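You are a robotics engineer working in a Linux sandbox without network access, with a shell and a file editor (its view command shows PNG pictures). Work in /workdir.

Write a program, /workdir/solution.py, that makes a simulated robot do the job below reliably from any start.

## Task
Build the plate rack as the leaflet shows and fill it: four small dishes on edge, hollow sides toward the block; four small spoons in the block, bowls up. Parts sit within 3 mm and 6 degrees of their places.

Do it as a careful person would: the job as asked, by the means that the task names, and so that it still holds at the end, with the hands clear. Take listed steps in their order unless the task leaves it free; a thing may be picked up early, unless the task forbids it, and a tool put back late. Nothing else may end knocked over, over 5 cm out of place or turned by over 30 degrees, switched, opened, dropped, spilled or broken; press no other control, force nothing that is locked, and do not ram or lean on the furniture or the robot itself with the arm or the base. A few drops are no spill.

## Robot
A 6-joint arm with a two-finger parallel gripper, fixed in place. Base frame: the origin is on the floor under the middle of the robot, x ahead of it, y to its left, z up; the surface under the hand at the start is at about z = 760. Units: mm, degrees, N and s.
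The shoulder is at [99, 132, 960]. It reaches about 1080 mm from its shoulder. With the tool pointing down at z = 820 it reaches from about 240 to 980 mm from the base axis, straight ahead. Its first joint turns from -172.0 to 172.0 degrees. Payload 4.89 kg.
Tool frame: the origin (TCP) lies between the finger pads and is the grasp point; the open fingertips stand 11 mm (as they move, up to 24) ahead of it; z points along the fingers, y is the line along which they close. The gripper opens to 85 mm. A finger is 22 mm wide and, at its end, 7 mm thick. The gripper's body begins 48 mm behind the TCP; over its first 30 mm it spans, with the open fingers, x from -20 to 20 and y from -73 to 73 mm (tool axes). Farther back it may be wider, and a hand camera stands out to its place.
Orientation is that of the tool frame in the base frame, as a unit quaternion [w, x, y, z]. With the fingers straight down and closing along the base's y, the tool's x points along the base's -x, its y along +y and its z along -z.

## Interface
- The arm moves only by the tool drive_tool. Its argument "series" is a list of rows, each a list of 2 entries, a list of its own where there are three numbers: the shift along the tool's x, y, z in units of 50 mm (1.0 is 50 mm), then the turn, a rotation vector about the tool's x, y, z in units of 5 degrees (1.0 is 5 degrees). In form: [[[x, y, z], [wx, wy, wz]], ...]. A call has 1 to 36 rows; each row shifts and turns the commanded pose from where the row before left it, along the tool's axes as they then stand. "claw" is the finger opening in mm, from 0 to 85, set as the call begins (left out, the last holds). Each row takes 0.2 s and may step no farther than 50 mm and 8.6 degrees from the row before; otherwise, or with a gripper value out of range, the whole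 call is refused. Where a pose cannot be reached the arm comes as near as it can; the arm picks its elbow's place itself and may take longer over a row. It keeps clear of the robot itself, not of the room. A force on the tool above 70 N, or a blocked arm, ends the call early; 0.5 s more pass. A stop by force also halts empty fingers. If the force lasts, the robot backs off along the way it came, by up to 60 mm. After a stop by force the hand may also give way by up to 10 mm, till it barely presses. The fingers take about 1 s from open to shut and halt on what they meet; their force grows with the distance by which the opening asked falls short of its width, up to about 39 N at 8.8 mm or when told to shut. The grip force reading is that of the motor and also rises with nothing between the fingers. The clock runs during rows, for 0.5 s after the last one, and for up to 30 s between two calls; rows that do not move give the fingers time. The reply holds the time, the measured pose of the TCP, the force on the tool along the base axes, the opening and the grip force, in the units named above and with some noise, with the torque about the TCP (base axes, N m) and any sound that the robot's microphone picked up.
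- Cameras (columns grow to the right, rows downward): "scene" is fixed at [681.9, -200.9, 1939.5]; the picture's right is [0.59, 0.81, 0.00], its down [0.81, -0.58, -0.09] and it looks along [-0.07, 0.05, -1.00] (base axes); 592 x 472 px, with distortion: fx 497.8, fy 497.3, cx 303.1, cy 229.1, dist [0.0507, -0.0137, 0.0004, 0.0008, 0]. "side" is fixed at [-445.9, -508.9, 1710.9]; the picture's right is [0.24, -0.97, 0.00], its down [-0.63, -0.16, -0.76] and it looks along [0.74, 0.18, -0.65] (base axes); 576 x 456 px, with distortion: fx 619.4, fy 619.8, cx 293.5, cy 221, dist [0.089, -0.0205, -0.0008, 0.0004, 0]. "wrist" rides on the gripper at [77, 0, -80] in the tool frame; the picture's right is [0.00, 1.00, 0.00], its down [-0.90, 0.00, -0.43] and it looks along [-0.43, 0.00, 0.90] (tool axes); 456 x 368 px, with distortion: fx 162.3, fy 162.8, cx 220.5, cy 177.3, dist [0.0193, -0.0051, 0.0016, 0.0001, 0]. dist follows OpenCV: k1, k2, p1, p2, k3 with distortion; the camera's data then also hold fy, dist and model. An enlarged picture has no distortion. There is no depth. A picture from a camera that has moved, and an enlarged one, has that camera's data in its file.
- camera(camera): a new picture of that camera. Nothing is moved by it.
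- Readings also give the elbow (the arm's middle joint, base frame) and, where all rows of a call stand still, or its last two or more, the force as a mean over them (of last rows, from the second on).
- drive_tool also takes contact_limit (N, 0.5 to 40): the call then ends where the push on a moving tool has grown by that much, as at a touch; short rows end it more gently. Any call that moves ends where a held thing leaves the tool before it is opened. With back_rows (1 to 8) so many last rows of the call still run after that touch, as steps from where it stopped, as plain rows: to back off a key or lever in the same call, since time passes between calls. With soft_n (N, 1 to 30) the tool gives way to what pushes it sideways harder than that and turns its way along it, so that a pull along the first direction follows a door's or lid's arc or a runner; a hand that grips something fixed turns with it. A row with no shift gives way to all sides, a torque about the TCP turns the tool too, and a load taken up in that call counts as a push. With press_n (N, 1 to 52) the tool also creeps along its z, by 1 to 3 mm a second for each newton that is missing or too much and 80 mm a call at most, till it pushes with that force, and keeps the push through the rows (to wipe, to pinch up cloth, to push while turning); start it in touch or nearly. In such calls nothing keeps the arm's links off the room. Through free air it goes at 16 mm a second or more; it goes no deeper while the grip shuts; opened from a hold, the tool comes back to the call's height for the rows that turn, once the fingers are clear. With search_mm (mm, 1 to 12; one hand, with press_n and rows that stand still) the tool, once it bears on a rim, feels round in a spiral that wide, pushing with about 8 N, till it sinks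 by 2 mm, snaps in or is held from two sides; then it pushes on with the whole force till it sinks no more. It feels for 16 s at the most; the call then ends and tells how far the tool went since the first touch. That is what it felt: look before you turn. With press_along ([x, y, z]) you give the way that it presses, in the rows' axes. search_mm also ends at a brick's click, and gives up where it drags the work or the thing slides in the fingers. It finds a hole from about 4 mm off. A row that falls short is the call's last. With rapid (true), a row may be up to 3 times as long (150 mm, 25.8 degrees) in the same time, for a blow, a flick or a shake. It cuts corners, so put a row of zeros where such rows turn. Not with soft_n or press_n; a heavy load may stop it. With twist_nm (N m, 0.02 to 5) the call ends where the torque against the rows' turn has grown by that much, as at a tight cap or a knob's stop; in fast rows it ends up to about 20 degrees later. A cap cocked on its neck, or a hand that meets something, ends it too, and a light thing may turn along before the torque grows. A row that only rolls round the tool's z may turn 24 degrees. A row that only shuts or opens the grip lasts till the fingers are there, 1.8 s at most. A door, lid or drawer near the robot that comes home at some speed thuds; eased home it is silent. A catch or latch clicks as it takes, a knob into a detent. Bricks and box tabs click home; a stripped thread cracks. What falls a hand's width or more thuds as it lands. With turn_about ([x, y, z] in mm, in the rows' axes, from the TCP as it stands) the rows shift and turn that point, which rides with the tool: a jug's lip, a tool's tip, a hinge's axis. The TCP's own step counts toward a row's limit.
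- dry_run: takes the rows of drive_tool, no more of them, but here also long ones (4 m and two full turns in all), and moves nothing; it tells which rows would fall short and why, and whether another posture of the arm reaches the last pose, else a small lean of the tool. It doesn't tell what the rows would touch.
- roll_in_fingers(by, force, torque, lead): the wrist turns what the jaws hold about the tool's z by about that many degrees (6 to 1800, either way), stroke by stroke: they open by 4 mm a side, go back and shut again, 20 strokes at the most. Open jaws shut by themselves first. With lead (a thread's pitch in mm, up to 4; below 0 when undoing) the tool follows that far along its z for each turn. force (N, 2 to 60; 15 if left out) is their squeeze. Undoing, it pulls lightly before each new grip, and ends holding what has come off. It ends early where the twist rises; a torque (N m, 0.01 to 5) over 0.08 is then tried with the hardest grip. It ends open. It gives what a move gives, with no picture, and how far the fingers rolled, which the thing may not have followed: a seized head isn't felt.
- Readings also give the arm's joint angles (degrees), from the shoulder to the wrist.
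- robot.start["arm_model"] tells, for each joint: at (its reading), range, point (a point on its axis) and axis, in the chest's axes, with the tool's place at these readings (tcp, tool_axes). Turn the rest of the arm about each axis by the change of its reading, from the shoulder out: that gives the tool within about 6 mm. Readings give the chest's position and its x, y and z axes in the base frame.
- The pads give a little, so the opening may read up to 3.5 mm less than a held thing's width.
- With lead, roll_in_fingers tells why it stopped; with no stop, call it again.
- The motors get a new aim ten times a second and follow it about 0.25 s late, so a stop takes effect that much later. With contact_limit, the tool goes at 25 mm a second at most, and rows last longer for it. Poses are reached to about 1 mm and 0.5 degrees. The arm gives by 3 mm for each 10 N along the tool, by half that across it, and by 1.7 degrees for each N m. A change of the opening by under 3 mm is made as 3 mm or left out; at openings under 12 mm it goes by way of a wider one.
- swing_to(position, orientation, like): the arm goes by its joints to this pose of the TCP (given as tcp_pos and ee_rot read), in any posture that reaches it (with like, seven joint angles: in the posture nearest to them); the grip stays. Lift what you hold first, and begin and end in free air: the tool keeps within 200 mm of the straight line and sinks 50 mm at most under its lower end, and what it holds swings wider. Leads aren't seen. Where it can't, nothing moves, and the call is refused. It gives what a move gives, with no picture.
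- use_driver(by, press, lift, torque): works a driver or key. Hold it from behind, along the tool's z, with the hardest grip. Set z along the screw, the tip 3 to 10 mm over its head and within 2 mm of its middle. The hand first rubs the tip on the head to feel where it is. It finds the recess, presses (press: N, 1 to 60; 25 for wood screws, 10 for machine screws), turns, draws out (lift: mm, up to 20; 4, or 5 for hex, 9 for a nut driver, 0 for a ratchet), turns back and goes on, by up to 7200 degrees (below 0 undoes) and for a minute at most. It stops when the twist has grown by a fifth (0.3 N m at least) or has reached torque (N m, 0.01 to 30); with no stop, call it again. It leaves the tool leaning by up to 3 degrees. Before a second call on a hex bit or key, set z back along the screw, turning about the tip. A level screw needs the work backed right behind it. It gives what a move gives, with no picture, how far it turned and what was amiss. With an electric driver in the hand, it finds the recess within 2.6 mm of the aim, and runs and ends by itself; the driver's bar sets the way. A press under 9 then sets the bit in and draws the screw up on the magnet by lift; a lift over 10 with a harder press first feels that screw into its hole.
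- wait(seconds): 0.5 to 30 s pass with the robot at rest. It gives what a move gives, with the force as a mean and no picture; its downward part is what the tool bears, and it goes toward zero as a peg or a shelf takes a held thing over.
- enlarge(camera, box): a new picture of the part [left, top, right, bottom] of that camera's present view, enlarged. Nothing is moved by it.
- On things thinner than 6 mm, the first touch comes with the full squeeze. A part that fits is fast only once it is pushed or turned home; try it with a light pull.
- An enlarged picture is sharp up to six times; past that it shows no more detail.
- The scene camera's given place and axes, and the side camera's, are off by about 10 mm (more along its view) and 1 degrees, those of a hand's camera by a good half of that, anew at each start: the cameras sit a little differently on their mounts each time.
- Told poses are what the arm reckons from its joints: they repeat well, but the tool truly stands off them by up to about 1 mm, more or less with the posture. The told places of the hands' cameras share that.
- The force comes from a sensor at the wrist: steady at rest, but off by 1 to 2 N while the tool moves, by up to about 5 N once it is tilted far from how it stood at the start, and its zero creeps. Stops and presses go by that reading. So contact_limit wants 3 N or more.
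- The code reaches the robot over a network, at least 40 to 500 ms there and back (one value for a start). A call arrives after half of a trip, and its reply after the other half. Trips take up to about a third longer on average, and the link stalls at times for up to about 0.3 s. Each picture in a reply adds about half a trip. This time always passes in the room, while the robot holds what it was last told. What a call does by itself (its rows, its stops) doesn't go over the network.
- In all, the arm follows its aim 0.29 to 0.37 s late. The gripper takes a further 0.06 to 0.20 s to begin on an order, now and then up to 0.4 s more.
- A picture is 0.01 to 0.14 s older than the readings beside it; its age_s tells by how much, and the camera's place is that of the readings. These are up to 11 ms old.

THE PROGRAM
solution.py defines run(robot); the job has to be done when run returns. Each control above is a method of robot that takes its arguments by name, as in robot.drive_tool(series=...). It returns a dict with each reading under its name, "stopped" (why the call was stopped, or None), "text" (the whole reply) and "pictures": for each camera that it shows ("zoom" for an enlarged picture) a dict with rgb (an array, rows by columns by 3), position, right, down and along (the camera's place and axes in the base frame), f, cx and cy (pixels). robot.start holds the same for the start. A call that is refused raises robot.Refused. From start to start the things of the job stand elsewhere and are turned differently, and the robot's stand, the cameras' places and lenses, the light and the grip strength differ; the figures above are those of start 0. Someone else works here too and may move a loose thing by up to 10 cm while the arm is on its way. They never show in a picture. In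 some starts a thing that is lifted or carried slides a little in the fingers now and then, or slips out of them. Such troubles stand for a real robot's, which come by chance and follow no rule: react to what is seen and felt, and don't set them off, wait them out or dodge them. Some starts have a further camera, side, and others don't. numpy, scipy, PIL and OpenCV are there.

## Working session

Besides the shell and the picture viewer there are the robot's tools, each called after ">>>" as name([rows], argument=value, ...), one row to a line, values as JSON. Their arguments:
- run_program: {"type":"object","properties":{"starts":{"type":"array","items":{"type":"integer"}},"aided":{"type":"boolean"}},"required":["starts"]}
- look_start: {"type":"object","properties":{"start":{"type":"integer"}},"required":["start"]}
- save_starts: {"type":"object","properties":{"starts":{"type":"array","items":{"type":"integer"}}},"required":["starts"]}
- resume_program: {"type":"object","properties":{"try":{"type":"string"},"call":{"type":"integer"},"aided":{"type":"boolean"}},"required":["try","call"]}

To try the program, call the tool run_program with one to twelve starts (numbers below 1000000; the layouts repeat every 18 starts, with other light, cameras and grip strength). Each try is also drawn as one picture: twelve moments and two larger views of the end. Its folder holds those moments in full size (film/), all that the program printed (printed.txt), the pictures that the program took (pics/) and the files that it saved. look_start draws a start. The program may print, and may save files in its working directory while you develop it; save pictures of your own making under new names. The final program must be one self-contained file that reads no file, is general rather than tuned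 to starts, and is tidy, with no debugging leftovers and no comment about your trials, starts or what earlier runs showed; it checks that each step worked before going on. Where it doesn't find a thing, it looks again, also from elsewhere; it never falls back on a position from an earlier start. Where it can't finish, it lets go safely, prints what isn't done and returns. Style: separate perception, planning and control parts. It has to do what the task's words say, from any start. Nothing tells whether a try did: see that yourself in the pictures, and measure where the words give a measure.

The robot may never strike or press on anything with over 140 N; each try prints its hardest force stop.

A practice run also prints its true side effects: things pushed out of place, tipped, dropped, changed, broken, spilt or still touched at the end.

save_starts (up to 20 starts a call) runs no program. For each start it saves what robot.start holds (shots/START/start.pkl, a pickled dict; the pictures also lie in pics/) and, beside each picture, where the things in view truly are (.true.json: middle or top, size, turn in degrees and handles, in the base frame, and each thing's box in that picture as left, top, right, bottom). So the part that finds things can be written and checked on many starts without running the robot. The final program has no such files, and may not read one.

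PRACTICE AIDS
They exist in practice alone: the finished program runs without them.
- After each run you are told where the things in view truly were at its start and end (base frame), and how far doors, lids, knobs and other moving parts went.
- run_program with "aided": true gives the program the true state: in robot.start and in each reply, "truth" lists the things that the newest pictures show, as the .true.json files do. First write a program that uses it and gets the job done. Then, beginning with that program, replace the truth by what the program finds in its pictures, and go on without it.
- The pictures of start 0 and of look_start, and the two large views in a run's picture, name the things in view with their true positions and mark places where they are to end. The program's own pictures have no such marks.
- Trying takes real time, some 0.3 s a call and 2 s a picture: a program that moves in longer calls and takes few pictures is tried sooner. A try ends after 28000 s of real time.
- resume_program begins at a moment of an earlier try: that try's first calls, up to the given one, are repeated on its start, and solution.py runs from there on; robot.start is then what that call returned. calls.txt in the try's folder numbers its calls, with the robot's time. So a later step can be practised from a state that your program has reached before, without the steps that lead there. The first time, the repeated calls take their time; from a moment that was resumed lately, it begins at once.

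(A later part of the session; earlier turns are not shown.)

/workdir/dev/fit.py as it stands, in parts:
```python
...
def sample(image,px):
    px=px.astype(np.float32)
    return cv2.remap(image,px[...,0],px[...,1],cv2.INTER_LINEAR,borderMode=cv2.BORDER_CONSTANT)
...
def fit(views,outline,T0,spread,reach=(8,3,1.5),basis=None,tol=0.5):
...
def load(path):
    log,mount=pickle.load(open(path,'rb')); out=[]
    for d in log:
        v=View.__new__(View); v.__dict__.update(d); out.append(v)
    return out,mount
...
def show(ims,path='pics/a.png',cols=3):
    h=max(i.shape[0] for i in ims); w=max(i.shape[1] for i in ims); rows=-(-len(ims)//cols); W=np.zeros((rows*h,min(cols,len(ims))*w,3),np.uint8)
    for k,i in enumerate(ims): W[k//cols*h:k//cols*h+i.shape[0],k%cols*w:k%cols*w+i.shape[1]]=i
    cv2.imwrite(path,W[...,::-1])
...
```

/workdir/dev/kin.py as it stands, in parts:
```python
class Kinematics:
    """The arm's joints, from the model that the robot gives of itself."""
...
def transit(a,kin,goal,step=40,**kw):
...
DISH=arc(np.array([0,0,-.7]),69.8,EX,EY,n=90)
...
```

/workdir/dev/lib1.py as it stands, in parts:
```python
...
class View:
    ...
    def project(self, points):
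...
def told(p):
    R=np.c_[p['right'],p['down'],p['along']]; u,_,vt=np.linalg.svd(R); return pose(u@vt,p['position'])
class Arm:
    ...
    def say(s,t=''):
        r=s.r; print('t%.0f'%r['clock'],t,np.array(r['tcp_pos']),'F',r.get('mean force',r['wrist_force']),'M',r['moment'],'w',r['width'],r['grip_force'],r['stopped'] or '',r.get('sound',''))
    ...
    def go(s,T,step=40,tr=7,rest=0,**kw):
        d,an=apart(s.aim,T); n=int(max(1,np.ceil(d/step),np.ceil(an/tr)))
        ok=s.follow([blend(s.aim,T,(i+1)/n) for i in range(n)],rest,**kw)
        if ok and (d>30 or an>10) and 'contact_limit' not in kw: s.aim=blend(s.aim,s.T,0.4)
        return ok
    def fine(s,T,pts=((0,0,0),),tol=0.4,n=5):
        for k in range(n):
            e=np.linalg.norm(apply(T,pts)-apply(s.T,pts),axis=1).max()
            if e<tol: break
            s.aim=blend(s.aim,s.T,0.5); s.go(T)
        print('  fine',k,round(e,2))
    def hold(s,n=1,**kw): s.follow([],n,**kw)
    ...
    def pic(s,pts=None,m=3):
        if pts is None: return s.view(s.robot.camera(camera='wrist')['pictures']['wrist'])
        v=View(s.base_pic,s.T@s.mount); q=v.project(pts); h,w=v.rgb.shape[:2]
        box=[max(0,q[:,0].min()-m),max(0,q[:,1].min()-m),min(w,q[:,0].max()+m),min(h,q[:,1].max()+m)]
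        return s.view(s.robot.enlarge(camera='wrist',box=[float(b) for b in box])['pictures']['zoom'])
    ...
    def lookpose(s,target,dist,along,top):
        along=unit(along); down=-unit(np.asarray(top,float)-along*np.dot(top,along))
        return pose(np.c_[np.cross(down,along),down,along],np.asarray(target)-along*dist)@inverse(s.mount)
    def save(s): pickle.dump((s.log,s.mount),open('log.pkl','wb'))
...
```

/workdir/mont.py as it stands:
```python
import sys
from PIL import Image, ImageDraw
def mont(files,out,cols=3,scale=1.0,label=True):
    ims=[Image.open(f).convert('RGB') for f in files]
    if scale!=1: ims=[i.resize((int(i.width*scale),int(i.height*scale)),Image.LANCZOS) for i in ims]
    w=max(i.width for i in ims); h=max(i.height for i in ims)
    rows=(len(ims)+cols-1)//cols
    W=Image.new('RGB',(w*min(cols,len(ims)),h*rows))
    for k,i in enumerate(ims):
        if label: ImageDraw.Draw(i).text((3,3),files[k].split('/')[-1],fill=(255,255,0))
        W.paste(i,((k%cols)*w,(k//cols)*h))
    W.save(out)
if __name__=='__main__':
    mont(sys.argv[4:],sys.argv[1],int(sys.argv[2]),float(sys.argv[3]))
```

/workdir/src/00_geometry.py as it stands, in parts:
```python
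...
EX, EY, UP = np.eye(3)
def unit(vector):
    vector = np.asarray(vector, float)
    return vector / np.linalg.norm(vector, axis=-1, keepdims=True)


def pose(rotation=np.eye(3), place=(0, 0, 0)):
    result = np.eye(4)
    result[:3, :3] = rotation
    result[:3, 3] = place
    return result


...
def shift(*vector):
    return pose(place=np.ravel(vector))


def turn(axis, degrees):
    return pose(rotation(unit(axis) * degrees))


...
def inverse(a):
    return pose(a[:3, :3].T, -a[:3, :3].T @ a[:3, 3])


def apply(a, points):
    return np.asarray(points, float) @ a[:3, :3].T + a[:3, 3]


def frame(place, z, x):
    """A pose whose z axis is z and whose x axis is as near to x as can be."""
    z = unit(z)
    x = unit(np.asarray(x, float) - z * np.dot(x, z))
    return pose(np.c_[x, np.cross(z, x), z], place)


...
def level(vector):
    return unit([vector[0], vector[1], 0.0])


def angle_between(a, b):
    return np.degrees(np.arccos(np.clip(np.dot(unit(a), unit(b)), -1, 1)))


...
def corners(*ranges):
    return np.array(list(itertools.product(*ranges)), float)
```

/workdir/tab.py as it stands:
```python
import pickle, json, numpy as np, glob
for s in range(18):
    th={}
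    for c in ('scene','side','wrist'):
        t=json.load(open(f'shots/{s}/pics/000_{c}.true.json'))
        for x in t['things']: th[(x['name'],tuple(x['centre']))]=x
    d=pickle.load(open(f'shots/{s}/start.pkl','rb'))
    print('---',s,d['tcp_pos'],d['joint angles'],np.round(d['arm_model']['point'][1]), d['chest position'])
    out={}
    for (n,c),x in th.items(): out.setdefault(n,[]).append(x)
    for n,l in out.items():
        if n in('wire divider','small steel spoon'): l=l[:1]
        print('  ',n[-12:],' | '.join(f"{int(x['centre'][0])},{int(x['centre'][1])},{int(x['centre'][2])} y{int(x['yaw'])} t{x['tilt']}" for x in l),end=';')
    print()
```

```bash
cd /workdir && cat > dev/embed.py <<'E'
import pickle,sys,numpy as np
mount,B,model,truth=pickle.load(open(sys.argv[1],'rb'))
truth=[{k:v for k,v in t.items() if k in('name','centre','yaw','tilt')} for t in truth]
print('\nMOUNT=np.array(%r)\nB0=np.array(%r)\nMODEL=%r\nTRUTH=%r\n'%(mount.tolist(),B.tolist(),model,truth))
E
cat > dev/e7.py <<'E'
def dish_grasp(C,e,t,opening,low):
    n=C[:3,2]; e=unit(e-n*(e@n)); s,c=np.sin(np.radians(t)),np.cos(np.radians(t))
    z=-(s*e+c*n); y=c*e-s*n
    mid=((70.5*c+1.5*s)+58.5*c)/2
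    a=(18-low-(mid+opening/2+7)*s)/c
    G=frame(C[:3,3]+mid*y+(a-24.3)*z,z,np.cross(y,z))
    return G
def run(robot):
    a=Arm(robot); a.mount=MOUNT; B=B0; st=dict(robot.start); st['arm_model']=MODEL; kin=Kinematics(st)
    ds=sorted([np.array(t['centre']) for t in TRUTH if t['name']=='small steel dish'],key=lambda c:np.hypot(*c[:2]))
    try:
        for k,(t,low) in enumerate([(45,1.0),(52,1.0),(35,1.0),(45,-0.5)]):
            C=pose(place=ds[k]+[0,0,9]); vs=[]; e=-level(ds[k]); side=np.cross(UP,e)
            a.go(shift(0,0,max(0,1080-a.T[2,3]))@a.aim,claw=16)
            for s in (50,-50):
                transit(a,kin,frame(C[:3,3]+[0,0,130]+side*s,-UP,e)+0) if s<0 else (transit(a,kin,frame(C[:3,3]+[0,0,290]+side*s,-UP,e)),a.go(shift(0,0,-160)@a.aim))
                a.hold(1); vs.append(a.pic(apply(C,corners([-75,75],[-75,75],[0]))))
            C,q,n=fit(vs,DISH,C,[3,3,2,2,2,0]); print('dish',C[:3,3],C[:3,2],q)
            G=dish_grasp(C,e,t,16,low)
            if G[:3,0]@np.cross(UP,e)<0: pass
            transit(a,kin,shift(0,0,60)@G@shift(0,0,-40)); a.go(G@shift(0,0,-22)); a.fine(G@shift(0,0,-22),[[0,0,24]],.6,3)
            a.go(G,step=4,contact_limit=4); a.hold(2); a.say('at'); print('  off',(inverse(G)@a.T)[:3,3]); a.pic(apply(a.T,corners([-30,30],[-40,40],[-10,50])))
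            a.grip(0); a.hold(2); a.say('gripped'); H=inverse(a.T)@C; a.pic()
            a.go(shift(0,0,30)@a.aim,step=4,rest=3); a.say('up30'); a.pic()
            a.go(shift(0,0,200)@a.aim,step=20,rest=3); a.say('up230'); v=a.pic(apply(a.T,corners([-75,75],[-80,80],[10,150])))
            grip=np.array([0,0,18.]); best=None
            for ang in range(-50,51,10):
                H0=shift(grip)@turn(EX,ang)@shift(-grip)@H
                C2,q,n=fit([v],DISH,v.tool@H0,[3,2,2,5,2,0])
                if best is None or q*n>best[0]: best=(q*n,C2,q,ang)
            H2=inverse(v.tool)@best[1]; print('in hand',H2[:3,3],H2[:3,2],'angle',angle_between(H2[:3,2],-UP),best[2:])
            v.fit=best[1]
            # place
            P=frame(apply(B,[-125+30*k+13.65+9,0,70.5]),B[:3,0],UP)
            rad=unit(apply(inverse(H2),[0,0,18])*[1,1,0]); H3=H2@frame([0,0,0],UP,rad)
            T=P@inverse(H3)
            a.go(shift(0,0,max(0,1130-a.T[2,3]))@a.aim); transit(a,kin,shift(0,0,200)@T); a.go(shift(0,0,125)@T,rest=2)
            v=a.pic(apply(a.T,corners([-75,75],[-80,80],[10,150])))
            C2,q,n=fit([v],DISH,v.tool@H3,[3,2,2,5,2,0]); H2=inverse(v.tool)@C2; print('in hand',H2[:3,3],H2[:3,2],'angle',angle_between(H2[:3,2],-UP),q); v.fit=C2
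            rad=unit(apply(inverse(H2),[0,0,18])*[1,1,0]); H3=H2@frame([0,0,0],UP,rad); T=P@inverse(H3)
            a.go(shift(0,0,125)@T); a.go(shift(0,0,-6)@T,step=5,contact_limit=4); a.hold(2); a.say('down'); print('   gap',a.T[2,3]-T[2,3]); a.pic()
            a.grip(14); a.pic(); a.go(a.aim@shift(0,0,-30),step=6); a.go(shift(0,0,60)@a.aim); 
        transit(a,kin,frame(apply(B,[-65,0,300]),-UP,-V)); a.go(a.lookpose(apply(B,[-65,0,100]),200,-UP,-V),rest=1); a.pic(apply(B,corners([-140,10],[-72,72],[100])))
        a.go(a.lookpose(apply(B,[-65,0,70]),250,-UP+V*1.2,UP),rest=1); a.pic(apply(B,corners([-140,10],[-72,72],[0,140])))
    finally: a.save()
E
(cat src/00_geometry.py dev/lib1.py dev/fit.py dev/kin.py; python3 dev/embed.py runs/010_start6/state.pkl; cat dev/e7.py) > solution.py; python3 -c "import solution"; tail -4 runs/010_start6/calls.txt
```

```text
156 249.9 s drive_tool
157 251.3 s drive_tool
158 253.3 s drive_tool
159 253.6 s enlarge
```

>>> resume_program(try="010_start6", call=159)

```text
start 6: the program crashed; ended at 442 s after 108 calls; force stops 0; side effects: none; picture: runs/011_start6/film.png
truly, at the start (base frame, mm): plate rack base middle [509.0, -269.0, 776.0], turned -135.0 degrees; wire divider middle [358.0, -420.0, 833.0], turned -135.0 degrees; wire divider middle [336.0, -442.0, 833.0], turned -135.0 degrees; wire divider middle [313.0, -465.0, 833.0], turned -135.0 degrees; wire divider middle [290.0, -487.0, 833.0], turned -135.0 degrees; wire divider middle [268.0, -510.0, 833.0], turned -135.0 degrees; small steel dish middle [765.0, 73.0, 777.0], turned 45.0 degrees; small steel dish middle [648.0, -44.0, 777.0], turned 45.0 degrees; small steel dish middle [938.0, -48.0, 777.0], turned 80.0 degrees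; small steel dish middle [798.0, -208.0, 777.0], turned -124.0 degrees; spoon block middle [344.0, -240.0, 790.0], turned 110.0 degrees; small steel spoon middle [212.0, -499.0, 778.0], turned -135.0 degrees; small steel spoon middle [189.0, -522.0, 778.0], turned -135.0 degrees; small steel spoon middle [167.0, -545.0, 778.0], turned -135.0 degrees; small steel spoon middle [144.0, -567.0, 778.0], turned -135.0 degrees; plate rack leaflet middle [590.0, -449.0, 893.0], turned -135.0 degrees
truly, at the end (base frame, mm): plate rack base middle [512.0, -271.0, 776.0], turned -135.0 degrees; wire divider middle [514.0, -269.0, 831.0], turned -135.0 degrees; wire divider middle [537.0, -247.0, 831.0], turned -135.0 degrees; wire divider middle [558.0, -225.0, 831.0], turned -135.0 degrees; wire divider middle [581.0, -202.0, 831.0], turned -135.0 degrees; wire divider middle [602.0, -181.0, 831.0], turned -135.0 degrees; small steel dish middle [572.0, -209.0, 850.0], turned -49.0 degrees; small steel dish middle [595.0, -189.0, 849.0], turned -48.0 degrees; small steel dish middle [938.0, -48.0, 777.0], turned 80.0 degrees; small steel dish middle [798.0, -208.0, 777.0], turned -124.0 degrees; spoon block middle [448.0, -334.0, 810.0], turned -135.0 degrees; small steel spoon middle [212.0, -499.0, 778.0], turned -135.0 degrees; small steel spoon middle [189.0, -522.0, 778.0], turned -135.0 degrees; small steel spoon middle [167.0, -545.0, 778.0], turned -135.0 degrees; small steel spoon middle [144.0, -567.0, 778.0], turned -135.0 degrees; plate rack leaflet middle [590.0, -449.0, 893.0], turned -135.0 degrees
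3 80.82] [ 0.02 -1.   -0.02] angle 88.96867500265043 0.6570086599947559
t308 down [ 580.8 -197.   941.1] F [0.36, -0.64, 0.58] M [-0.05, -0.11, -0.02] w 2.1 38.8  
   gap 9.296987256539182
dish [764.83  73.36 786.38] [-0.01 -0.    1.  ] 0.8434523388545673
  fine 2 0.62
t340 at [687.3  66.3 795.4] F [-0.55, 0.22, 0.13] M [0.07, -0.04, -0.03] w 16.8 0.1  
  off [-0.36  0.1   0.31]
t345 gripped [687.6  66.2 797.7] F [-0.56, 0.1, 4.5] M [0.17, -0.79, -0.04] w 8.8 44.0  
t348 up30 [687.9  66.4 827.2] F [0.8, -0.04, 2.36] M [0.1, -0.54, -0.12] w 5.6 42.2  
t353 up230 [ 687.5   65.4 1025.7] F [-0.42, 0.07, -1.3] M [0.07, -0.1, -0.03] w 2.1 38.6  
in hand [ 0.15 -4.4  80.55] [ 0.03 -1.   -0.02] angle 88.72139027996614 (np.float64(0.7543973580211732), -30)
in hand [ 0.19 -2.01 80.62] [-0.02 -1.   -0.03] angle 88.54929383619825 0.7270301246523089
t372 down [ 561.1 -217.1  933.4] F [-0.41, 0.1, 0.73] M [0.0, -0.05, 0.01] w 2.1 38.9  
   gap 1.7686723116941039
dish [ 797.54 -207.71  786.31] [-0.  0.  1.] 0.8248757411951875
  fine 0 0.53
t400 at [ 715.4 -186.2  825.9] F [-0.39, 0.3, 0.17] M [0.04, -0.06, -0.07] w 16.8 0.0  
  off [  0.06  -6.71 -29.95]
t405 gripped [ 715.4 -186.2  825.9] F [-0.44, 0.34, 0.18] M [0.06, -0.09, -0.05] w 0.0 34.6  
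t409 up30 [ 715.3 -186.   856. ] F [-0.61, 0.42, 0.29] M [0.01, -0.1, -0.07] w 0.0 34.7  
t413 up230 [ 715.4 -184.9 1055.3] F [-0.61, 0.45, 0.33] M [0.04, -0.08, -0.07] w 0.0 35.2  
in hand [ -0.07 -56.25  71.97] [ 0.15 -0.46 -0.88] angle 28.656608198321212 (np.float64(0.23208948664214785), 10)
in hand [ -0.69 -53.19  72.69] [ 0.11 -0.52 -0.85] angle 32.30799755724846 0.2110668302227666
t432 down [ 516.2 -262.5  928.8] F [0.01, -1.32, -0.99] M [0.23, -0.04, 0.1] w 0.0 35.9  
   gap -5.726073556911388
Traceback (most recent call last):
  File "solution.py", line 436, in run
    transit(a,kin,frame(C[:3,3]+[0,0,130]+side*s,-UP,e)+0) if s<0 else (transit(a,kin,frame(C[:3,3]+[0,0,290]+side*s,-UP,e)),a.go(shift(0,0,-160)@a.aim))
                                                                        ~~~~~~~^^^^^^^^^^^^^^^^^^^^^^^^^^^^^^^^^^^^^^^^^^^^^
  File "solution.py", line 392, in transit
    if q1 is None: raise RuntimeError('no posture')
                   ^^^^^^^^^^^^^^^^^^^^^^^^^^^^^^^^
RuntimeError: no posture
```

```bash
cd /workdir && head -12 runs/011_start6/printed.txt | cut -c1-200; ls runs/011_start6/pics/*.png | xargs -n1 basename | tr '\n' ' '
```

```text
dish [647.56 -43.86 786.28] [-0.  0.  1.] 0.8695354171244096
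  fine 1 0.41
t276 at [572.2 -38.6 796.8] F [-0.65, 0.5, 0.61] M [0.04, -0.06, -0.05] w 16.4 0.0  
  off [-0.11 -0.3   0.43]
t281 gripped [571.9 -38.5 799.2] F [-1.67, 0.8, 5.78] M [0.01, -0.48, -0.03] w 6.6 43.4  
t284 up30 [572.4 -39.1 826.6] F [-0.24, 0.58, 0.04] M [0.03, -0.23, -0.08] w 3.1 38.9  
t288 up230 [ 572.1  -38.1 1026.9] F [-0.43, 0.5, -1.07] M [0.05, -0.05, -0.1] w 2.4 38.0  
in hand [ 0.04 -3.69 80.77] [ 0.06 -1.   -0.  ] angle 89.80134229626171 (np.float64(0.7445535495471433), -40)
in hand [-0.51 -0.33 80.82] [ 0.02 -1.   -0.02] angle 88.96867500265043 0.6570086599947559
t308 down [ 580.8 -197.   941.1] F [0.36, -0.64, 0.58] M [-0.05, -0.11, -0.02] w 2.1 38.8  
   gap 9.296987256539182
dish [764.83  73.36 786.38] [-0.01 -0.    1.  ] 0.8434523388545673
191_zoom.png 192_wrist.png 197_zoom.png 200_zoom.png 207_zoom.png 211_wrist.png 214_wrist.png 216_zoom.png 220_zoom.png 225_wrist.png 228_wrist.png 236_zoom.png 239_zoom.png 248_zoom.png 252_wrist.png 254_wrist.png 257_zoom.png 261_zoom.png 266_wrist.png 269_wrist.png 276_zoom.png 279_zoom.png 285_zoom.png 289_wrist.png 291_wrist.png 293_zoom.png 298_zoom.png 302_wrist.png 305_wrist.png 
```

View /workdir/runs/011_start6/film.png

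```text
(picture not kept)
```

```bash
cd /workdir && P=runs/011_start6/pics; python3 mont.py pics/a.png 4 1 $P/207_zoom.png $P/211_wrist.png $P/214_wrist.png $P/216_zoom.png $P/220_zoom.png $P/225_wrist.png $P/228_wrist.png $P/248_zoom.png $P/261_zoom.png $P/266_wrist.png $P/269_wrist.png $P/285_zoom.png
```

```text
(no output)
```

View /workdir/pics/a.png

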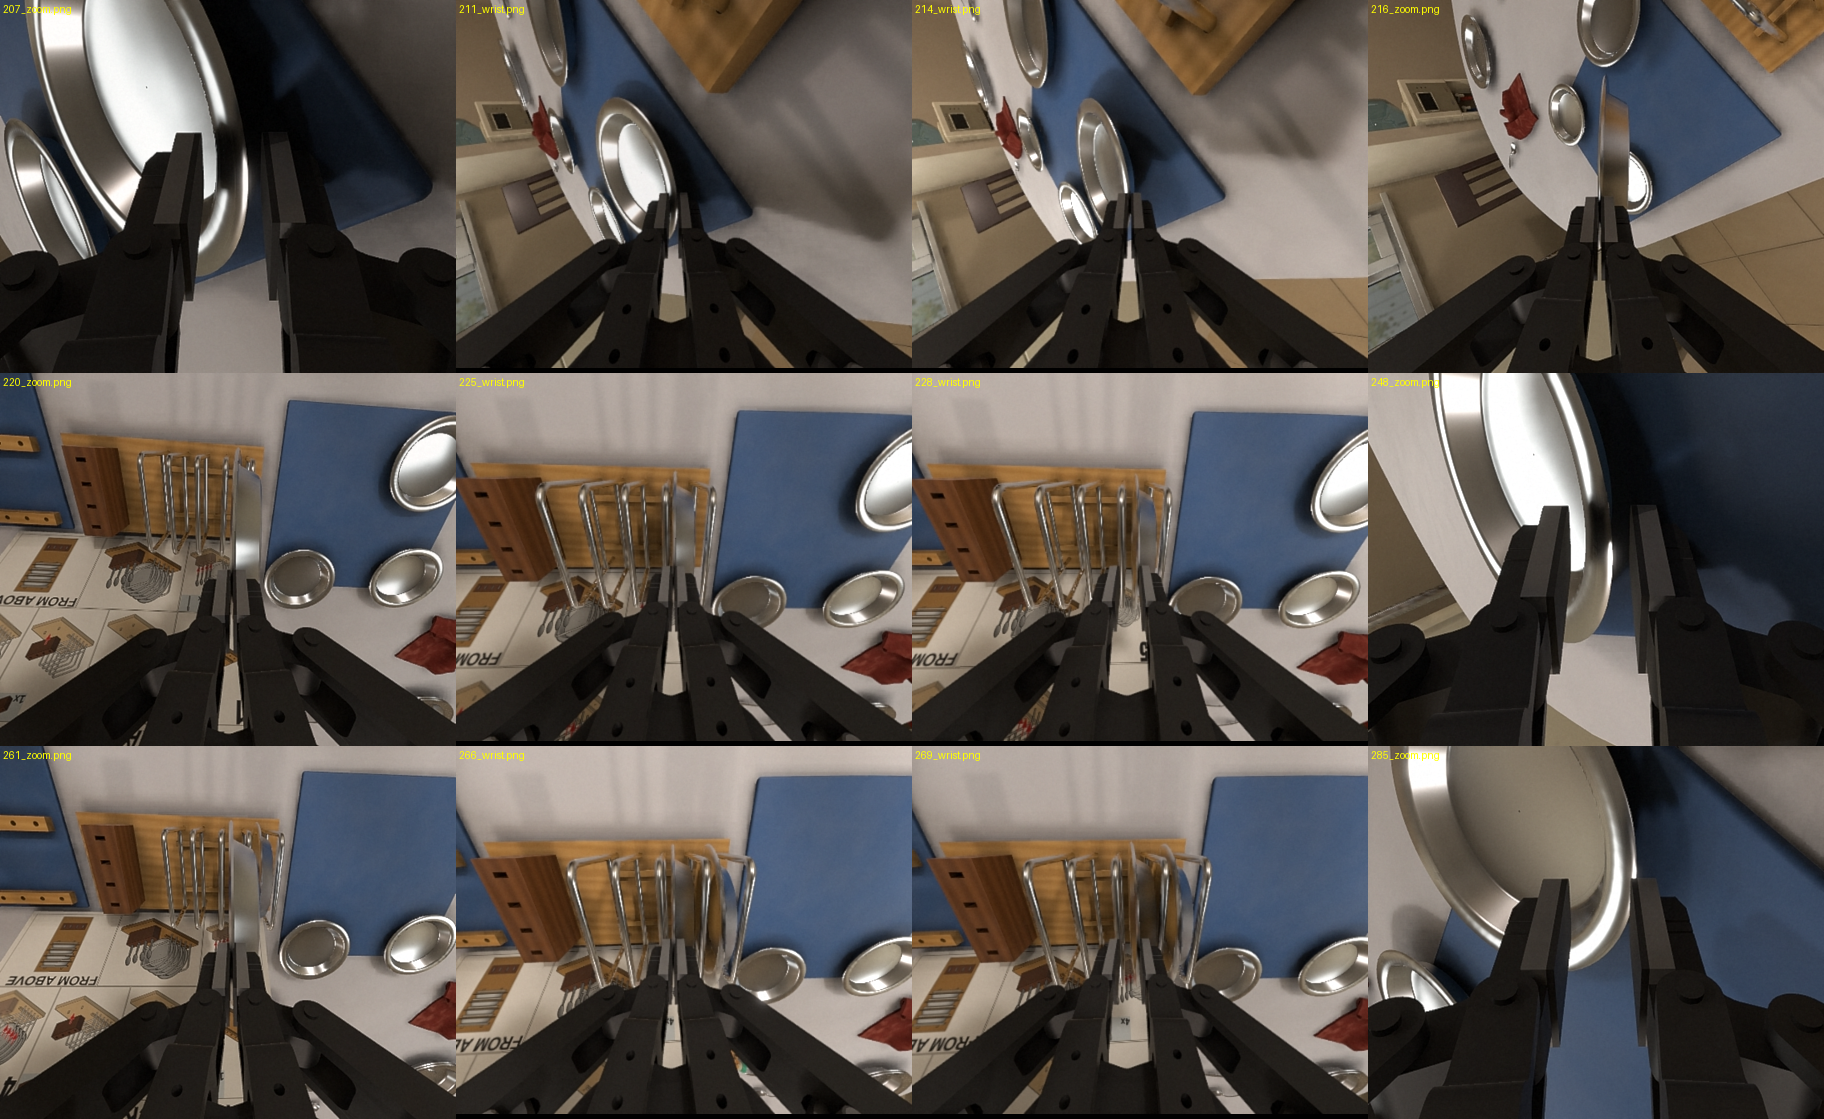

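```bash
cd /workdir && python3 mont.py pics/a.png 2 1.5 start0/pics/000_scene.png start0/pics/000_side.png; ls runs/002_start0/pics/*.png runs/003_start14/pics/*.png | xargs -n1 basename | tr '\n' ' '; ls pics; python3 - <<'E'
import json,glob
t=json.load(open(glob.glob('shots/0/pics/*scene.true.json')[0]))
print(json.dumps(t)[:1500])
E
```

```text
000_scene.png 000_side.png 000_wrist.png 001_zoom.png 002_zoom.png 003_zoom.png 004_zoom.png 005_zoom.png 006_zoom.png 007_zoom.png 000_scene.png 000_side.png 000_wrist.png 001_zoom.png 002_zoom.png 003_zoom.png 004_zoom.png 005_zoom.png 006_zoom.png 007_zoom.png 008_zoom.png a.png
m0.png
m1.png
m2.png
{"time_s": 0.0, "things": [{"name": "plate rack base", "centre": [606.0, -216.0, 776.0], "size": [300.0, 150.0, 32.0], "yaw": -131.0, "tilt": 0, "foot_top_z": [760.0, 792.0], "box": [213, 206, 346, 284]}, {"name": "wire divider", "centre": [464.0, -384.0, 833.0], "size": [6.0, 124.0, 130.0], "yaw": -135.0, "tilt": 3, "foot_top_z": [768.0, 898.0], "box": [166, 205, 194, 263]}, {"name": "wire divider", "centre": [442.0, -407.0, 833.0], "size": [6.0, 124.0, 130.0], "yaw": -135.0, "tilt": 3, "foot_top_z": [768.0, 898.0], "box": [151, 203, 180, 260]}, {"name": "wire divider", "centre": [419.0, -429.0, 833.0], "size": [6.0, 124.0, 130.0], "yaw": -135.0, "tilt": 3, "foot_top_z": [768.0, 898.0], "box": [136, 201, 167, 258]}, {"name": "wire divider", "centre": [396.0, -452.0, 833.0], "size": [6.0, 124.0, 130.0], "yaw": -135.0, "tilt": 3, "foot_top_z": [768.0, 898.0], "box": [121, 198, 154, 255]}, {"name": "wire divider", "centre": [374.0, -475.0, 833.0], "size": [6.0, 124.0, 130.0], "yaw": -135.0, "tilt": 3, "foot_top_z": [768.0, 898.0], "box": [106, 196, 140, 253]}, {"name": "small steel dish", "centre": [868.0, 112.0, 777.0], "size":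 [141.0, 141.0, 18.0], "yaw": 47.0, "tilt": 0, "foot_top_z": [768.0, 786.0], "box": [430, 225, 491, 286]}, {"name": "small steel dish", "centre": [755.0, -10.0, 777.0], "size": [141.0, 141.0, 18.0], "yaw": 47.0, "tilt": 0, "foot_top_z": [768.0, 786.0], "box": [358, 216, 418, 276]}, {"name": "small steel dish", "centre": [1042.0, 26.0, 777.0], "size": [14
```

View /workdir/pics/a.png

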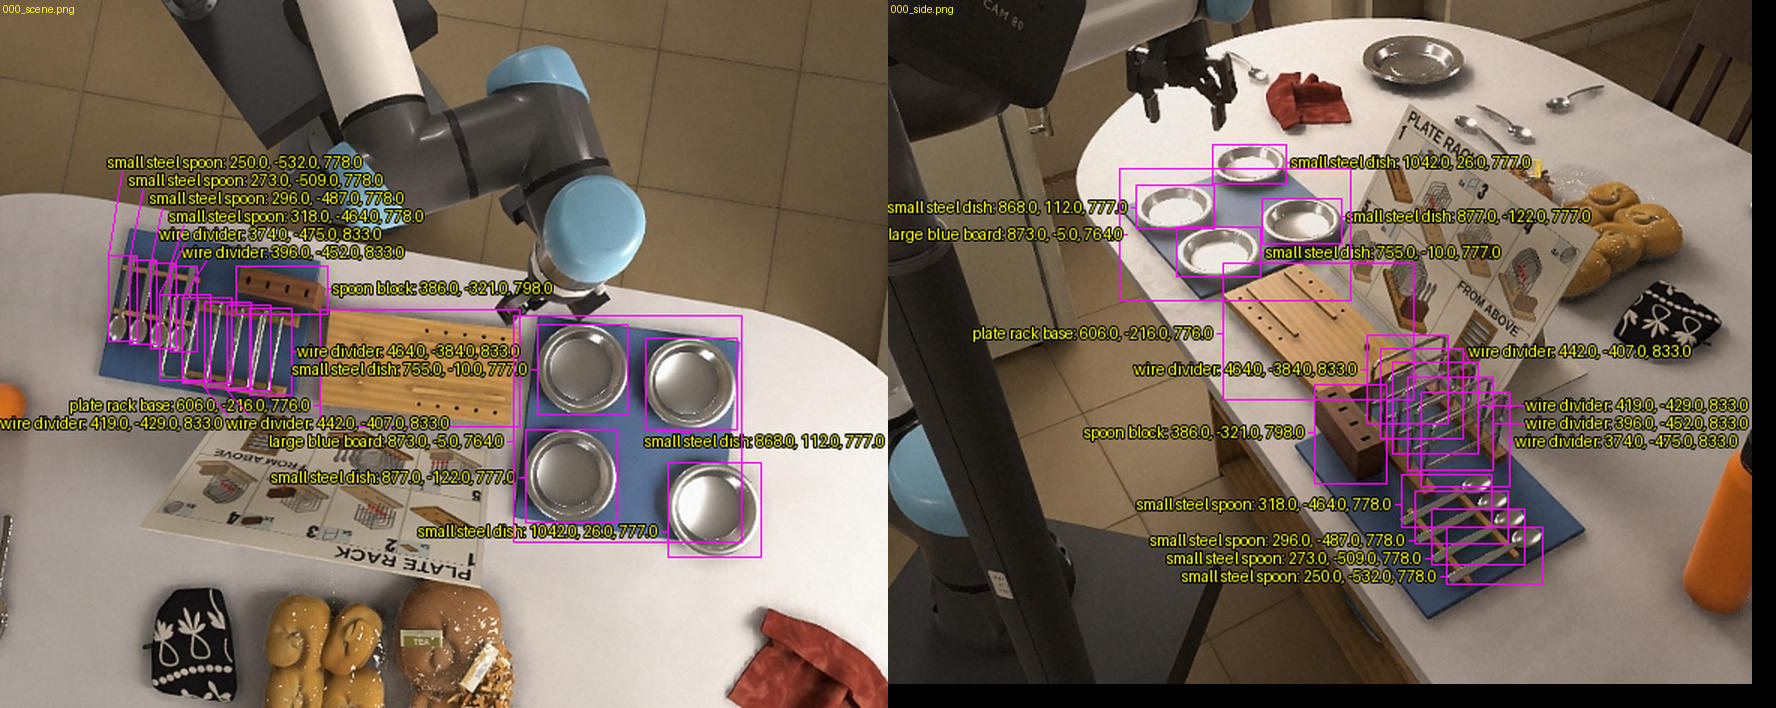

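```bash
cd /workdir && P=runs/003_start14/pics; python3 mont.py pics/a.png 4 1 $P/00[1-8]_zoom.png; ls runs/005_start0/pics/*.png | xargs -n1 basename | tr '\n' ' '
```

```text
000_scene.png 000_side.png 000_wrist.png 005_wrist.png 006_zoom.png 007_wrist.png 008_zoom.png 015_wrist.png 016_zoom.png 017_zoom.png 021_wrist.png 022_zoom.png 024_wrist.png 026_zoom.png 028_wrist.png 029_zoom.png 033_wrist.png 034_zoom.png 039_wrist.png 040_zoom.png 
```

View /workdir/pics/a.png

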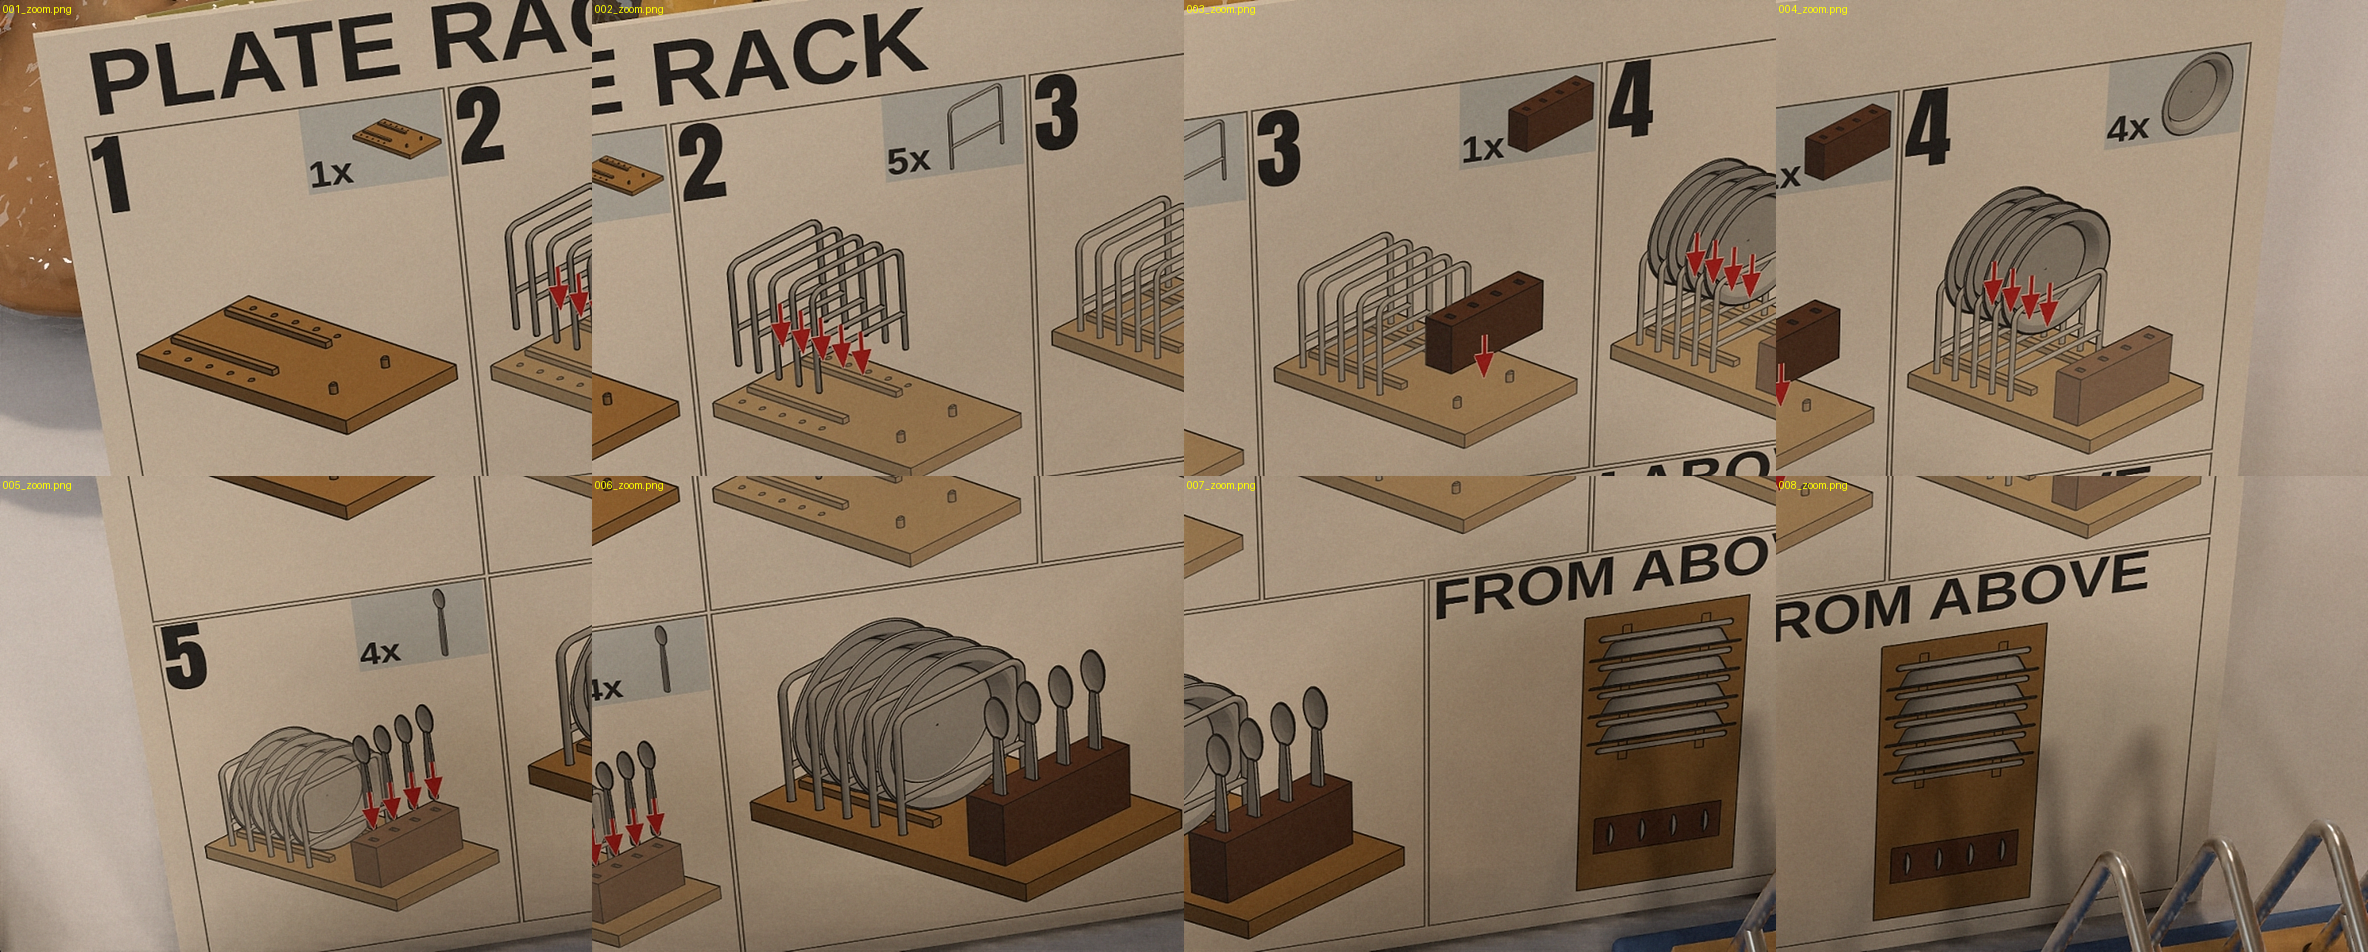

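```bash
cd /workdir && python3 - <<'E'
import pickle,numpy as np
np.set_printoptions(precision=3,suppress=True,linewidth=170)
for s in (0,1,5):
    st=pickle.load(open(f'shots/{s}/start.pkl','rb'))
    print({k:v for k,v in st.items() if k not in('pictures','text','arm_model','truth')})
    if s<2:
        for k,v in st['arm_model'].items(): print(k,v)
E
python3 tab.py | cut -c1-250
```

```text
{'stopped': None, 'clock': 0.0, 'tcp_pos': [637.5, -31.7, 1094.6], 'ee_rot': [-0.001, 0.0, 1.0, 0.0], 'wrist_force': [0.0, 0.0, 0.0], 'moment': [0.0, 0.0, 0.0], 'width': 85.1, 'grip_force': 0.1, 'joint angles': [-16.5, 9.9, 0.0, 86.2, 96.0, 90.0, -16.6], 'elbow': [132.0, -14.0, 1378.9], 'chest position': [-0.1, 0.1, 960.1], 'chest axes': [[1.0, 0.0, 0.0], [0.0, 1.0, 0.0], [0.0, 0.0, 1.0]]}
at [-16.54, 9.95, 0.0, 86.16, 95.99, 90.04, -16.56]
range [[-170.0, 170.0], [-95.0, 112.0], [0.0, 0.0], [2.0, 164.0], [-66.0, 273.0], [-170.0, 170.0], [-175.0, 175.0]]
point [[60.0, 0.0, 0.0], [99.3, 132.3, 0.0], [99.3, 132.3, 0.0], [132.4, -14.2, 418.6], [506.0, -125.2, 376.9], [542.2, -3.4, 376.9], [637.8, -31.9, 276.7]]
axis [[0.0, 0.0, 1.0], [0.2847, 0.9586, 0.0], [0.0, 0.0, 0.0], [0.2847, 0.9586, 0.0], [-0.2847, -0.9586, 0.0], [-0.9586, 0.2847, 0.002], [-0.0021, -0.0001, -1.0]]
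slides [False, False, False, False, False, False, False]
tcp [637.5, -31.9, 134.7]
tool_axes [[-1.0, -0.0004, 0.0021], [-0.0004, 1.0, -0.0001], [-0.0021, -0.0001, -1.0]]
{'stopped': None, 'clock': 0.0, 'tcp_pos': [293.4, -556.7, 1016.2], 'ee_rot': [0.0, 0.002, 1.0, 0.0], 'wrist_force': [0.0, 0.0, 0.0], 'moment': [0.0, 0.0, 0.0], 'width': 85.2, 'grip_force': 0.0, 'joint angles': [-80.1, 15.4, 0.0, 91.1, 106.4, 90.0, -79.9], 'elbow': [85.9, -110.1, 1370.1], 'chest position': [0.1, -0.3, 959.9], 'chest axes': [[1.0, 0.0, 0.0], [0.0, 1.0, 0.0], [0.0, 0.0, 1.0]]}
at [-80.09, 15.4, 0.0, 91.07, 106.45, 89.96, -79.88]
range [[-170.0, 170.0], [-95.0, 112.0], [0.0, 0.0], [2.0, 164.0], [-66.0, 273.0], [-170.0, 170.0], [-175.0, 175.0]]
point [[60.0, 0.0, 0.0], [195.9, 23.7, 0.0], [195.9, 23.7, 0.0], [86.3, -110.0, 409.7], [151.0, -480.3, 298.6], [276.1, -458.4, 298.6], [293.4, -556.9, 198.5]]
axis [[0.0, 0.0, 1.0], [0.9851, 0.1721, 0.0], [0.0, 0.0, 0.0], [0.9851, 0.1721, 0.0], [-0.9851, -0.1721, 0.0], [-0.1721, 0.9851, 0.0004], [0.0006, 0.0005, -1.0]]
slides [False, False, False, False, False, False, False]
tcp [293.5, -556.8, 56.5]
tool_axes [[-1.0, 0.0037, -0.0006], [0.0037, 1.0, 0.0005], [0.0006, 0.0005, -1.0]]
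{'stopped': None, 'clock': 0.0, 'tcp_pos': [554.8, 75.3, 1030.5], 'ee_rot': [-0.001, 0.001, 1.0, 0.001], 'wrist_force': [0.0, 0.0, 0.0], 'moment': [0.0, 0.0, 0.0], 'width': 85.1, 'grip_force': 0.0, 'joint angles': [-6.9, 0.9, 0.0, 105.7, 106.6, 89.9, -6.8], 'elbow': [68.1, 5.9, 1385.1], 'chest position': [0.1, 0.1, 960.1], 'chest axes': [[1.0, -0.0002, 0.0], [0.0002, 1.0, 0.0], [0.0, 0.0, 1.0]]}
--- 0 [637.5, -31.7, 1094.6] [-16.5, 9.9, 0.0, 86.2, 96.0, 90.0, -16.6] [ 99. 132.   0.] [-0.1, 0.1, 960.1]
   te rack base 606,-216,776 y-131 t0;   wire divider 464,-384,833 y-135 t3;   l steel dish 868,112,777 y47 t0 | 755,-10,777 y47 t0 | 1042,26,777 y57 t0 | 877,-122,777 y47 t0;   spoon block 386,-321,798 y-48 t0;    steel spoon 318,-464,778 y-135 t0; 
--- 1 [293.4, -556.7, 1016.2] [-80.1, 15.4, 0.0, 91.1, 106.4, 90.0, -79.9] [196.  24.   0.] [0.1, -0.3, 959.9]
   te rack base 533,-216,776 y-138 t0;   wire divider 394,-384,833 y-135 t3;   l steel dish 800,118,777 y54 t0 | 702,-15,777 y54 t0 | 995,7,777 y132 t0 | 836,-114,777 y54 t0;   spoon block 267,-337,798 y-45 t0;    steel spoon 248,-464,778 y-135 t0;  
--- 2 [556.4, 68.6, 1027.6] [-7.6, 1.1, 0.0, 106.0, 107.1, 90.0, -7.6] [ 78. 137.   0.] [0.0, 0.1, 960.0]
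   te rack base 526,-202,776 y-144 t0;   wire divider 394,-384,833 y-135 t3;   l steel dish 800,118,777 y45 t0 | 683,0,777 y45 t0 | 1005,10,777 y-126 t0 | 859,-168,777 y48 t8;   spoon block 267,-337,798 y-45 t0;    steel spoon 248,-464,778 y-135 t0; 
--- 3 [488.9, -265.3, 1054.6] [-47.2, 0.6, 0.0, 102.5, 103.0, 90.0, -47.2] [161.  94.   0.] [-0.0, -0.2, 960.0]
   te rack base 544,-233,776 y-135 t0;   wire divider 394,-384,833 y-135 t3;   l steel dish 811,118,777 y46 t0 | 696,-1,777 y46 t0 | 986,-35,777 y-113 t0 | 838,-145,777 y53 t0;   spoon block 342,-253,796 y-66 t6;    steel spoon 248,-464,778 y-135 t0;
--- 4 [515.9, 152.2, 1080.6] [2.3, -3.5, 0.0, 102.5, 99.0, 90.0, 2.2] [ 55. 138.   0.] [-0.1, 0.1, 959.9]
   te rack base 651,-339,776 y-135 t0;   wire divider 500,-490,833 y-135 t3;   l steel dish 926,21,777 y43 t0 | 804,-92,777 y43 t0 | 1085,-74,777 y-145 t0 | 957,-231,777 y52 t0;   spoon block 491,-296,790 y101 t0;    steel spoon 354,-570,778 y-135 t0
--- 5 [554.8, 75.3, 1030.5] [-6.9, 0.9, 0.0, 105.7, 106.6, 89.9, -6.8] [ 77. 137.   0.] [0.1, 0.1, 960.1]
   te rack base 643,-330,776 y-137 t0;   wire divider 500,-490,833 y-135 t3;   l steel dish 929,10,777 y46 t0 | 814,-109,777 y46 t0 | 1048,-105,777 y46 t0 | 984,-290,776 y-141 t9;   spoon block 381,-417,798 y162 t0;    steel spoon 353,-570,778 y-135 
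--- 6 [473.4, -165.5, 1041.1] [-39.3, -7.4, 0.0, 112.0, 104.6, 90.0, -39.3] [147. 107.   0.] [-0.1, 0.1, 960.1]
   te rack base 509,-269,776 y-135 t0;   wire divider 358,-420,833 y-135 t3;   l steel dish 765,73,777 y45 t0 | 648,-44,777 y45 t0 | 938,-48,777 y80 t0 | 798,-208,777 y-124 t0;   spoon block 344,-240,790 y110 t0;    steel spoon 212,-499,778 y-135 t0;
--- 7 [509.8, 81.4, 1093.8] [-6.8, -7.1, 0.0, 103.8, 96.7, 90.0, -6.8] [ 76. 137.   0.] [0.1, 0.1, 959.9]
   te rack base 580,-269,776 y-135 t0;   wire divider 429,-420,833 y-135 t3;   l steel dish 852,81,777 y40 t0 | 724,-25,777 y40 t0 | 1025,-77,777 y-34 t0 | 831,-152,777 y40 t0;   spoon block 315,-332,798 y-64 t0;    steel spoon 283,-499,778 y-135 t0;
--- 8 [585.9, 113.8, 1038.4] [-2.1, 5.8, 0.0, 99.3, 105.0, 90.1, -2.1] [ 65. 138.   0.] [-0.0, -0.1, 960.0]
   te rack base 615,-163,776 y-135 t0;   wire divider 464,-314,833 y-135 t3;   l steel dish 880,183,777 y45 t0 | 762,67,777 y45 t0 | 1053,85,777 y61 t0 | 878,-51,777 y45 t0;   spoon block 463,-136,790 y-38 t0;    steel spoon 318,-393,778 y-135 t0;   
--- 9 [525.2, 195.0, 1005.9] [7.4, 2.5, 0.0, 107.8, 110.3, 90.0, 7.4] [ 42. 137.   0.] [-0.1, -0.1, 960.0]
   te rack base 686,-304,776 y-135 t0;   wire divider 535,-455,833 y-135 t3;   l steel dish 912,56,777 y50 t0 | 806,-71,777 y50 t0 | 1120,-12,776 y9 t9 | 933,-178,777 y50 t0;   spoon block 622,-162,790 y96 t0;    steel spoon 389,-535,778 y-135 t0;
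--- 10 [223.7, -555.4, 1113.3] [-87.0, 9.7, 0.0, 83.7, 93.5, 90.0, -86.9] [198.   7.   0.] [0.1, 0.0, 960.1]
   te rack base 509,-269,776 y-135 t0;   wire divider 358,-420,833 y-135 t3;   l steel dish 794,83,777 y39 t0 | 665,-22,777 y39 t0 | 924,-37,777 y-50 t0 | 770,-150,777 y39 t0;   spoon block 365,-206,790 y169 t0;    steel spoon 212,-499,778 y-135 t0; 
--- 11 [559.4, 31.6, 1033.9] [-11.9, 0.8, 0.0, 105.4, 106.1, 90.0, -11.9] [ 88. 135.   0.] [-0.0, 0.2, 960.1]
   te rack base 613,-225,776 y-136 t0;   wire divider 464,-384,833 y-135 t3;   l steel dish 876,110,777 y46 t0 | 762,-11,777 y46 t0 | 1046,17,777 y62 t0 | 923,-149,777 y174 t0;   spoon block 404,-267,797 y132 t7;    steel spoon 318,-464,778 y-135 t0;
--- 12 [270.7, -399.7, 1095.8] [-79.5, -7.9, 0.0, 104.2, 96.4, 89.9, -79.5] [196.  25.   0.] [0.0, -0.1, 960.1]
   te rack base 452,-272,776 y-130 t0;   wire divider 323,-455,833 y-135 t3;   l steel dish 767,39,777 y44 t0 | 647,-76,777 y44 t0 | 890,-91,777 y44 t0 | 762,-195,777 y44 t0;   spoon block 216,-383,798 y-36 t0;    steel spoon 177,-535,778 y-135 t0;  
--- 13 [534.6, -211.5, 1063.5] [-38.9, 2.5, 0.0, 99.2, 101.7, 90.0, -39.0] [147. 107.   0.] [-0.0, 0.0, 960.1]
   te rack base 638,-246,776 y-140 t0;   wire divider 500,-420,833 y-135 t3;   l steel dish 935,93,777 y39 t0 | 806,-12,777 y39 t0 | 1101,-14,777 y-35 t0 | 911,-141,777 y39 t0;   spoon block 357,-366,798 y-90 t0;    steel spoon 353,-499,778 y-135 t0;
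--- 14 [530.3, 180.4, 1046.9] [5.6, 0.7, 0.0, 103.4, 104.2, 90.0, 5.6] [ 47. 137.   0.] [0.2, 0.0, 960.0]
   te rack base 571,-263,776 y-138 t0;   wire divider 429,-420,833 y-135 t3;   l steel dish 825,89,777 y49 t0 | 717,-37,777 y49 t0 | 1008,22,777 y-136 t0 | 843,-145,777 y49 t0;   spoon block 332,-323,798 y-40 t0;    steel spoon 283,-499,778 y-135 t0;
--- 15 [489.0, -356.8, 1089.8] [-53.7, 7.2, 0.0, 90.1, 97.3, 90.0, -53.7] [171.  82.   0.] [-0.0, -0.0, 960.1]
   te rack base 629,-259,776 y-136 t0;   wire divider 500,-420,833 y-135 t3;   l steel dish 907,74,777 y45 t0 | 789,-44,777 y45 t0 | 1071,-59,777 y-24 t0 | 907,-161,777 y45 t0;   spoon block 373,-373,798 y-45 t0;    steel spoon 354,-499,778 y-135 t0;
--- 16 [409.3, -332.8, 1027.9] [-59.7, -1.5, 0.0, 108.6, 107.1, 90.0, -59.7] [179.  70.   0.] [-0.1, 0.0, 960.0]
   te rack base 625,-332,776 y-134 t0;   wire divider 500,-490,833 y-135 t3;   l steel dish 928,7,777 y37 t0 | 795,-93,777 y37 t0 | 1028,-126,777 y37 t0 | 954,-294,775 y-147 t8;   spoon block 373,-443,798 y-45 t0;    steel spoon 354,-570,778 y-135 t0
--- 17 [517.0, -285.4, 1077.0] [-46.4, 4.8, 0.0, 94.7, 99.5, 90.0, -46.4] [160.  95.   0.] [-0.0, -0.1, 959.8]
   te rack base 538,-295,776 y-133 t0;   wire divider 394,-455,833 y-135 t3;   l steel dish 799,35,777 y46 t0 | 685,-85,777 y46 t0 | 1003,-38,776 y-98 t8 | 805,-199,777 y46 t0;   spoon block 267,-408,798 y-45 t0;    steel spoon 248,-535,778 y-135 t0;
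```

```bash
cd /workdir && cat > dev/ortho.py <<'E'
import sys,pickle,numpy as np,cv2
exec(open('src/00_geometry.py').read()); exec(open('dev/lib1.py').read()); exec(open('dev/fit.py').read())
ims=[]
for s in map(int,sys.argv[1:]):
    st=pickle.load(open(f'shots/{s}/start.pkl','rb')); p=st['pictures']['scene']; v=View(p,told(p))
    import json,glob
    T=json.load(open(glob.glob(f'shots/{s}/pics/*scene.true.json')[0]))['things']
    d=min((np.array(t['centre']) for t in T if t['name']=='wire divider'),key=lambda c:c@U)
    o=np.r_[d[:2],765]-213*U
    uu,vv=np.meshgrid(np.arange(-700,800,2.5),np.arange(600,-600,-2.5))
    P=o+uu[...,None]*U+vv[...,None]*V
    im=sample(v.rgb,v.project(P)).copy()
    for u in range(-700,800,100):
        for w in range(-600,600,100): cv2.circle(im,(int((u+700)/2.5),int((600-w)/2.5)),3 if u==w==0 else 1,(0,255,0),-1)
    ims.append(im)
show(ims)
E
python3 dev/ortho.py 0 4 8 9 12 16
```

```text
(no output)
```

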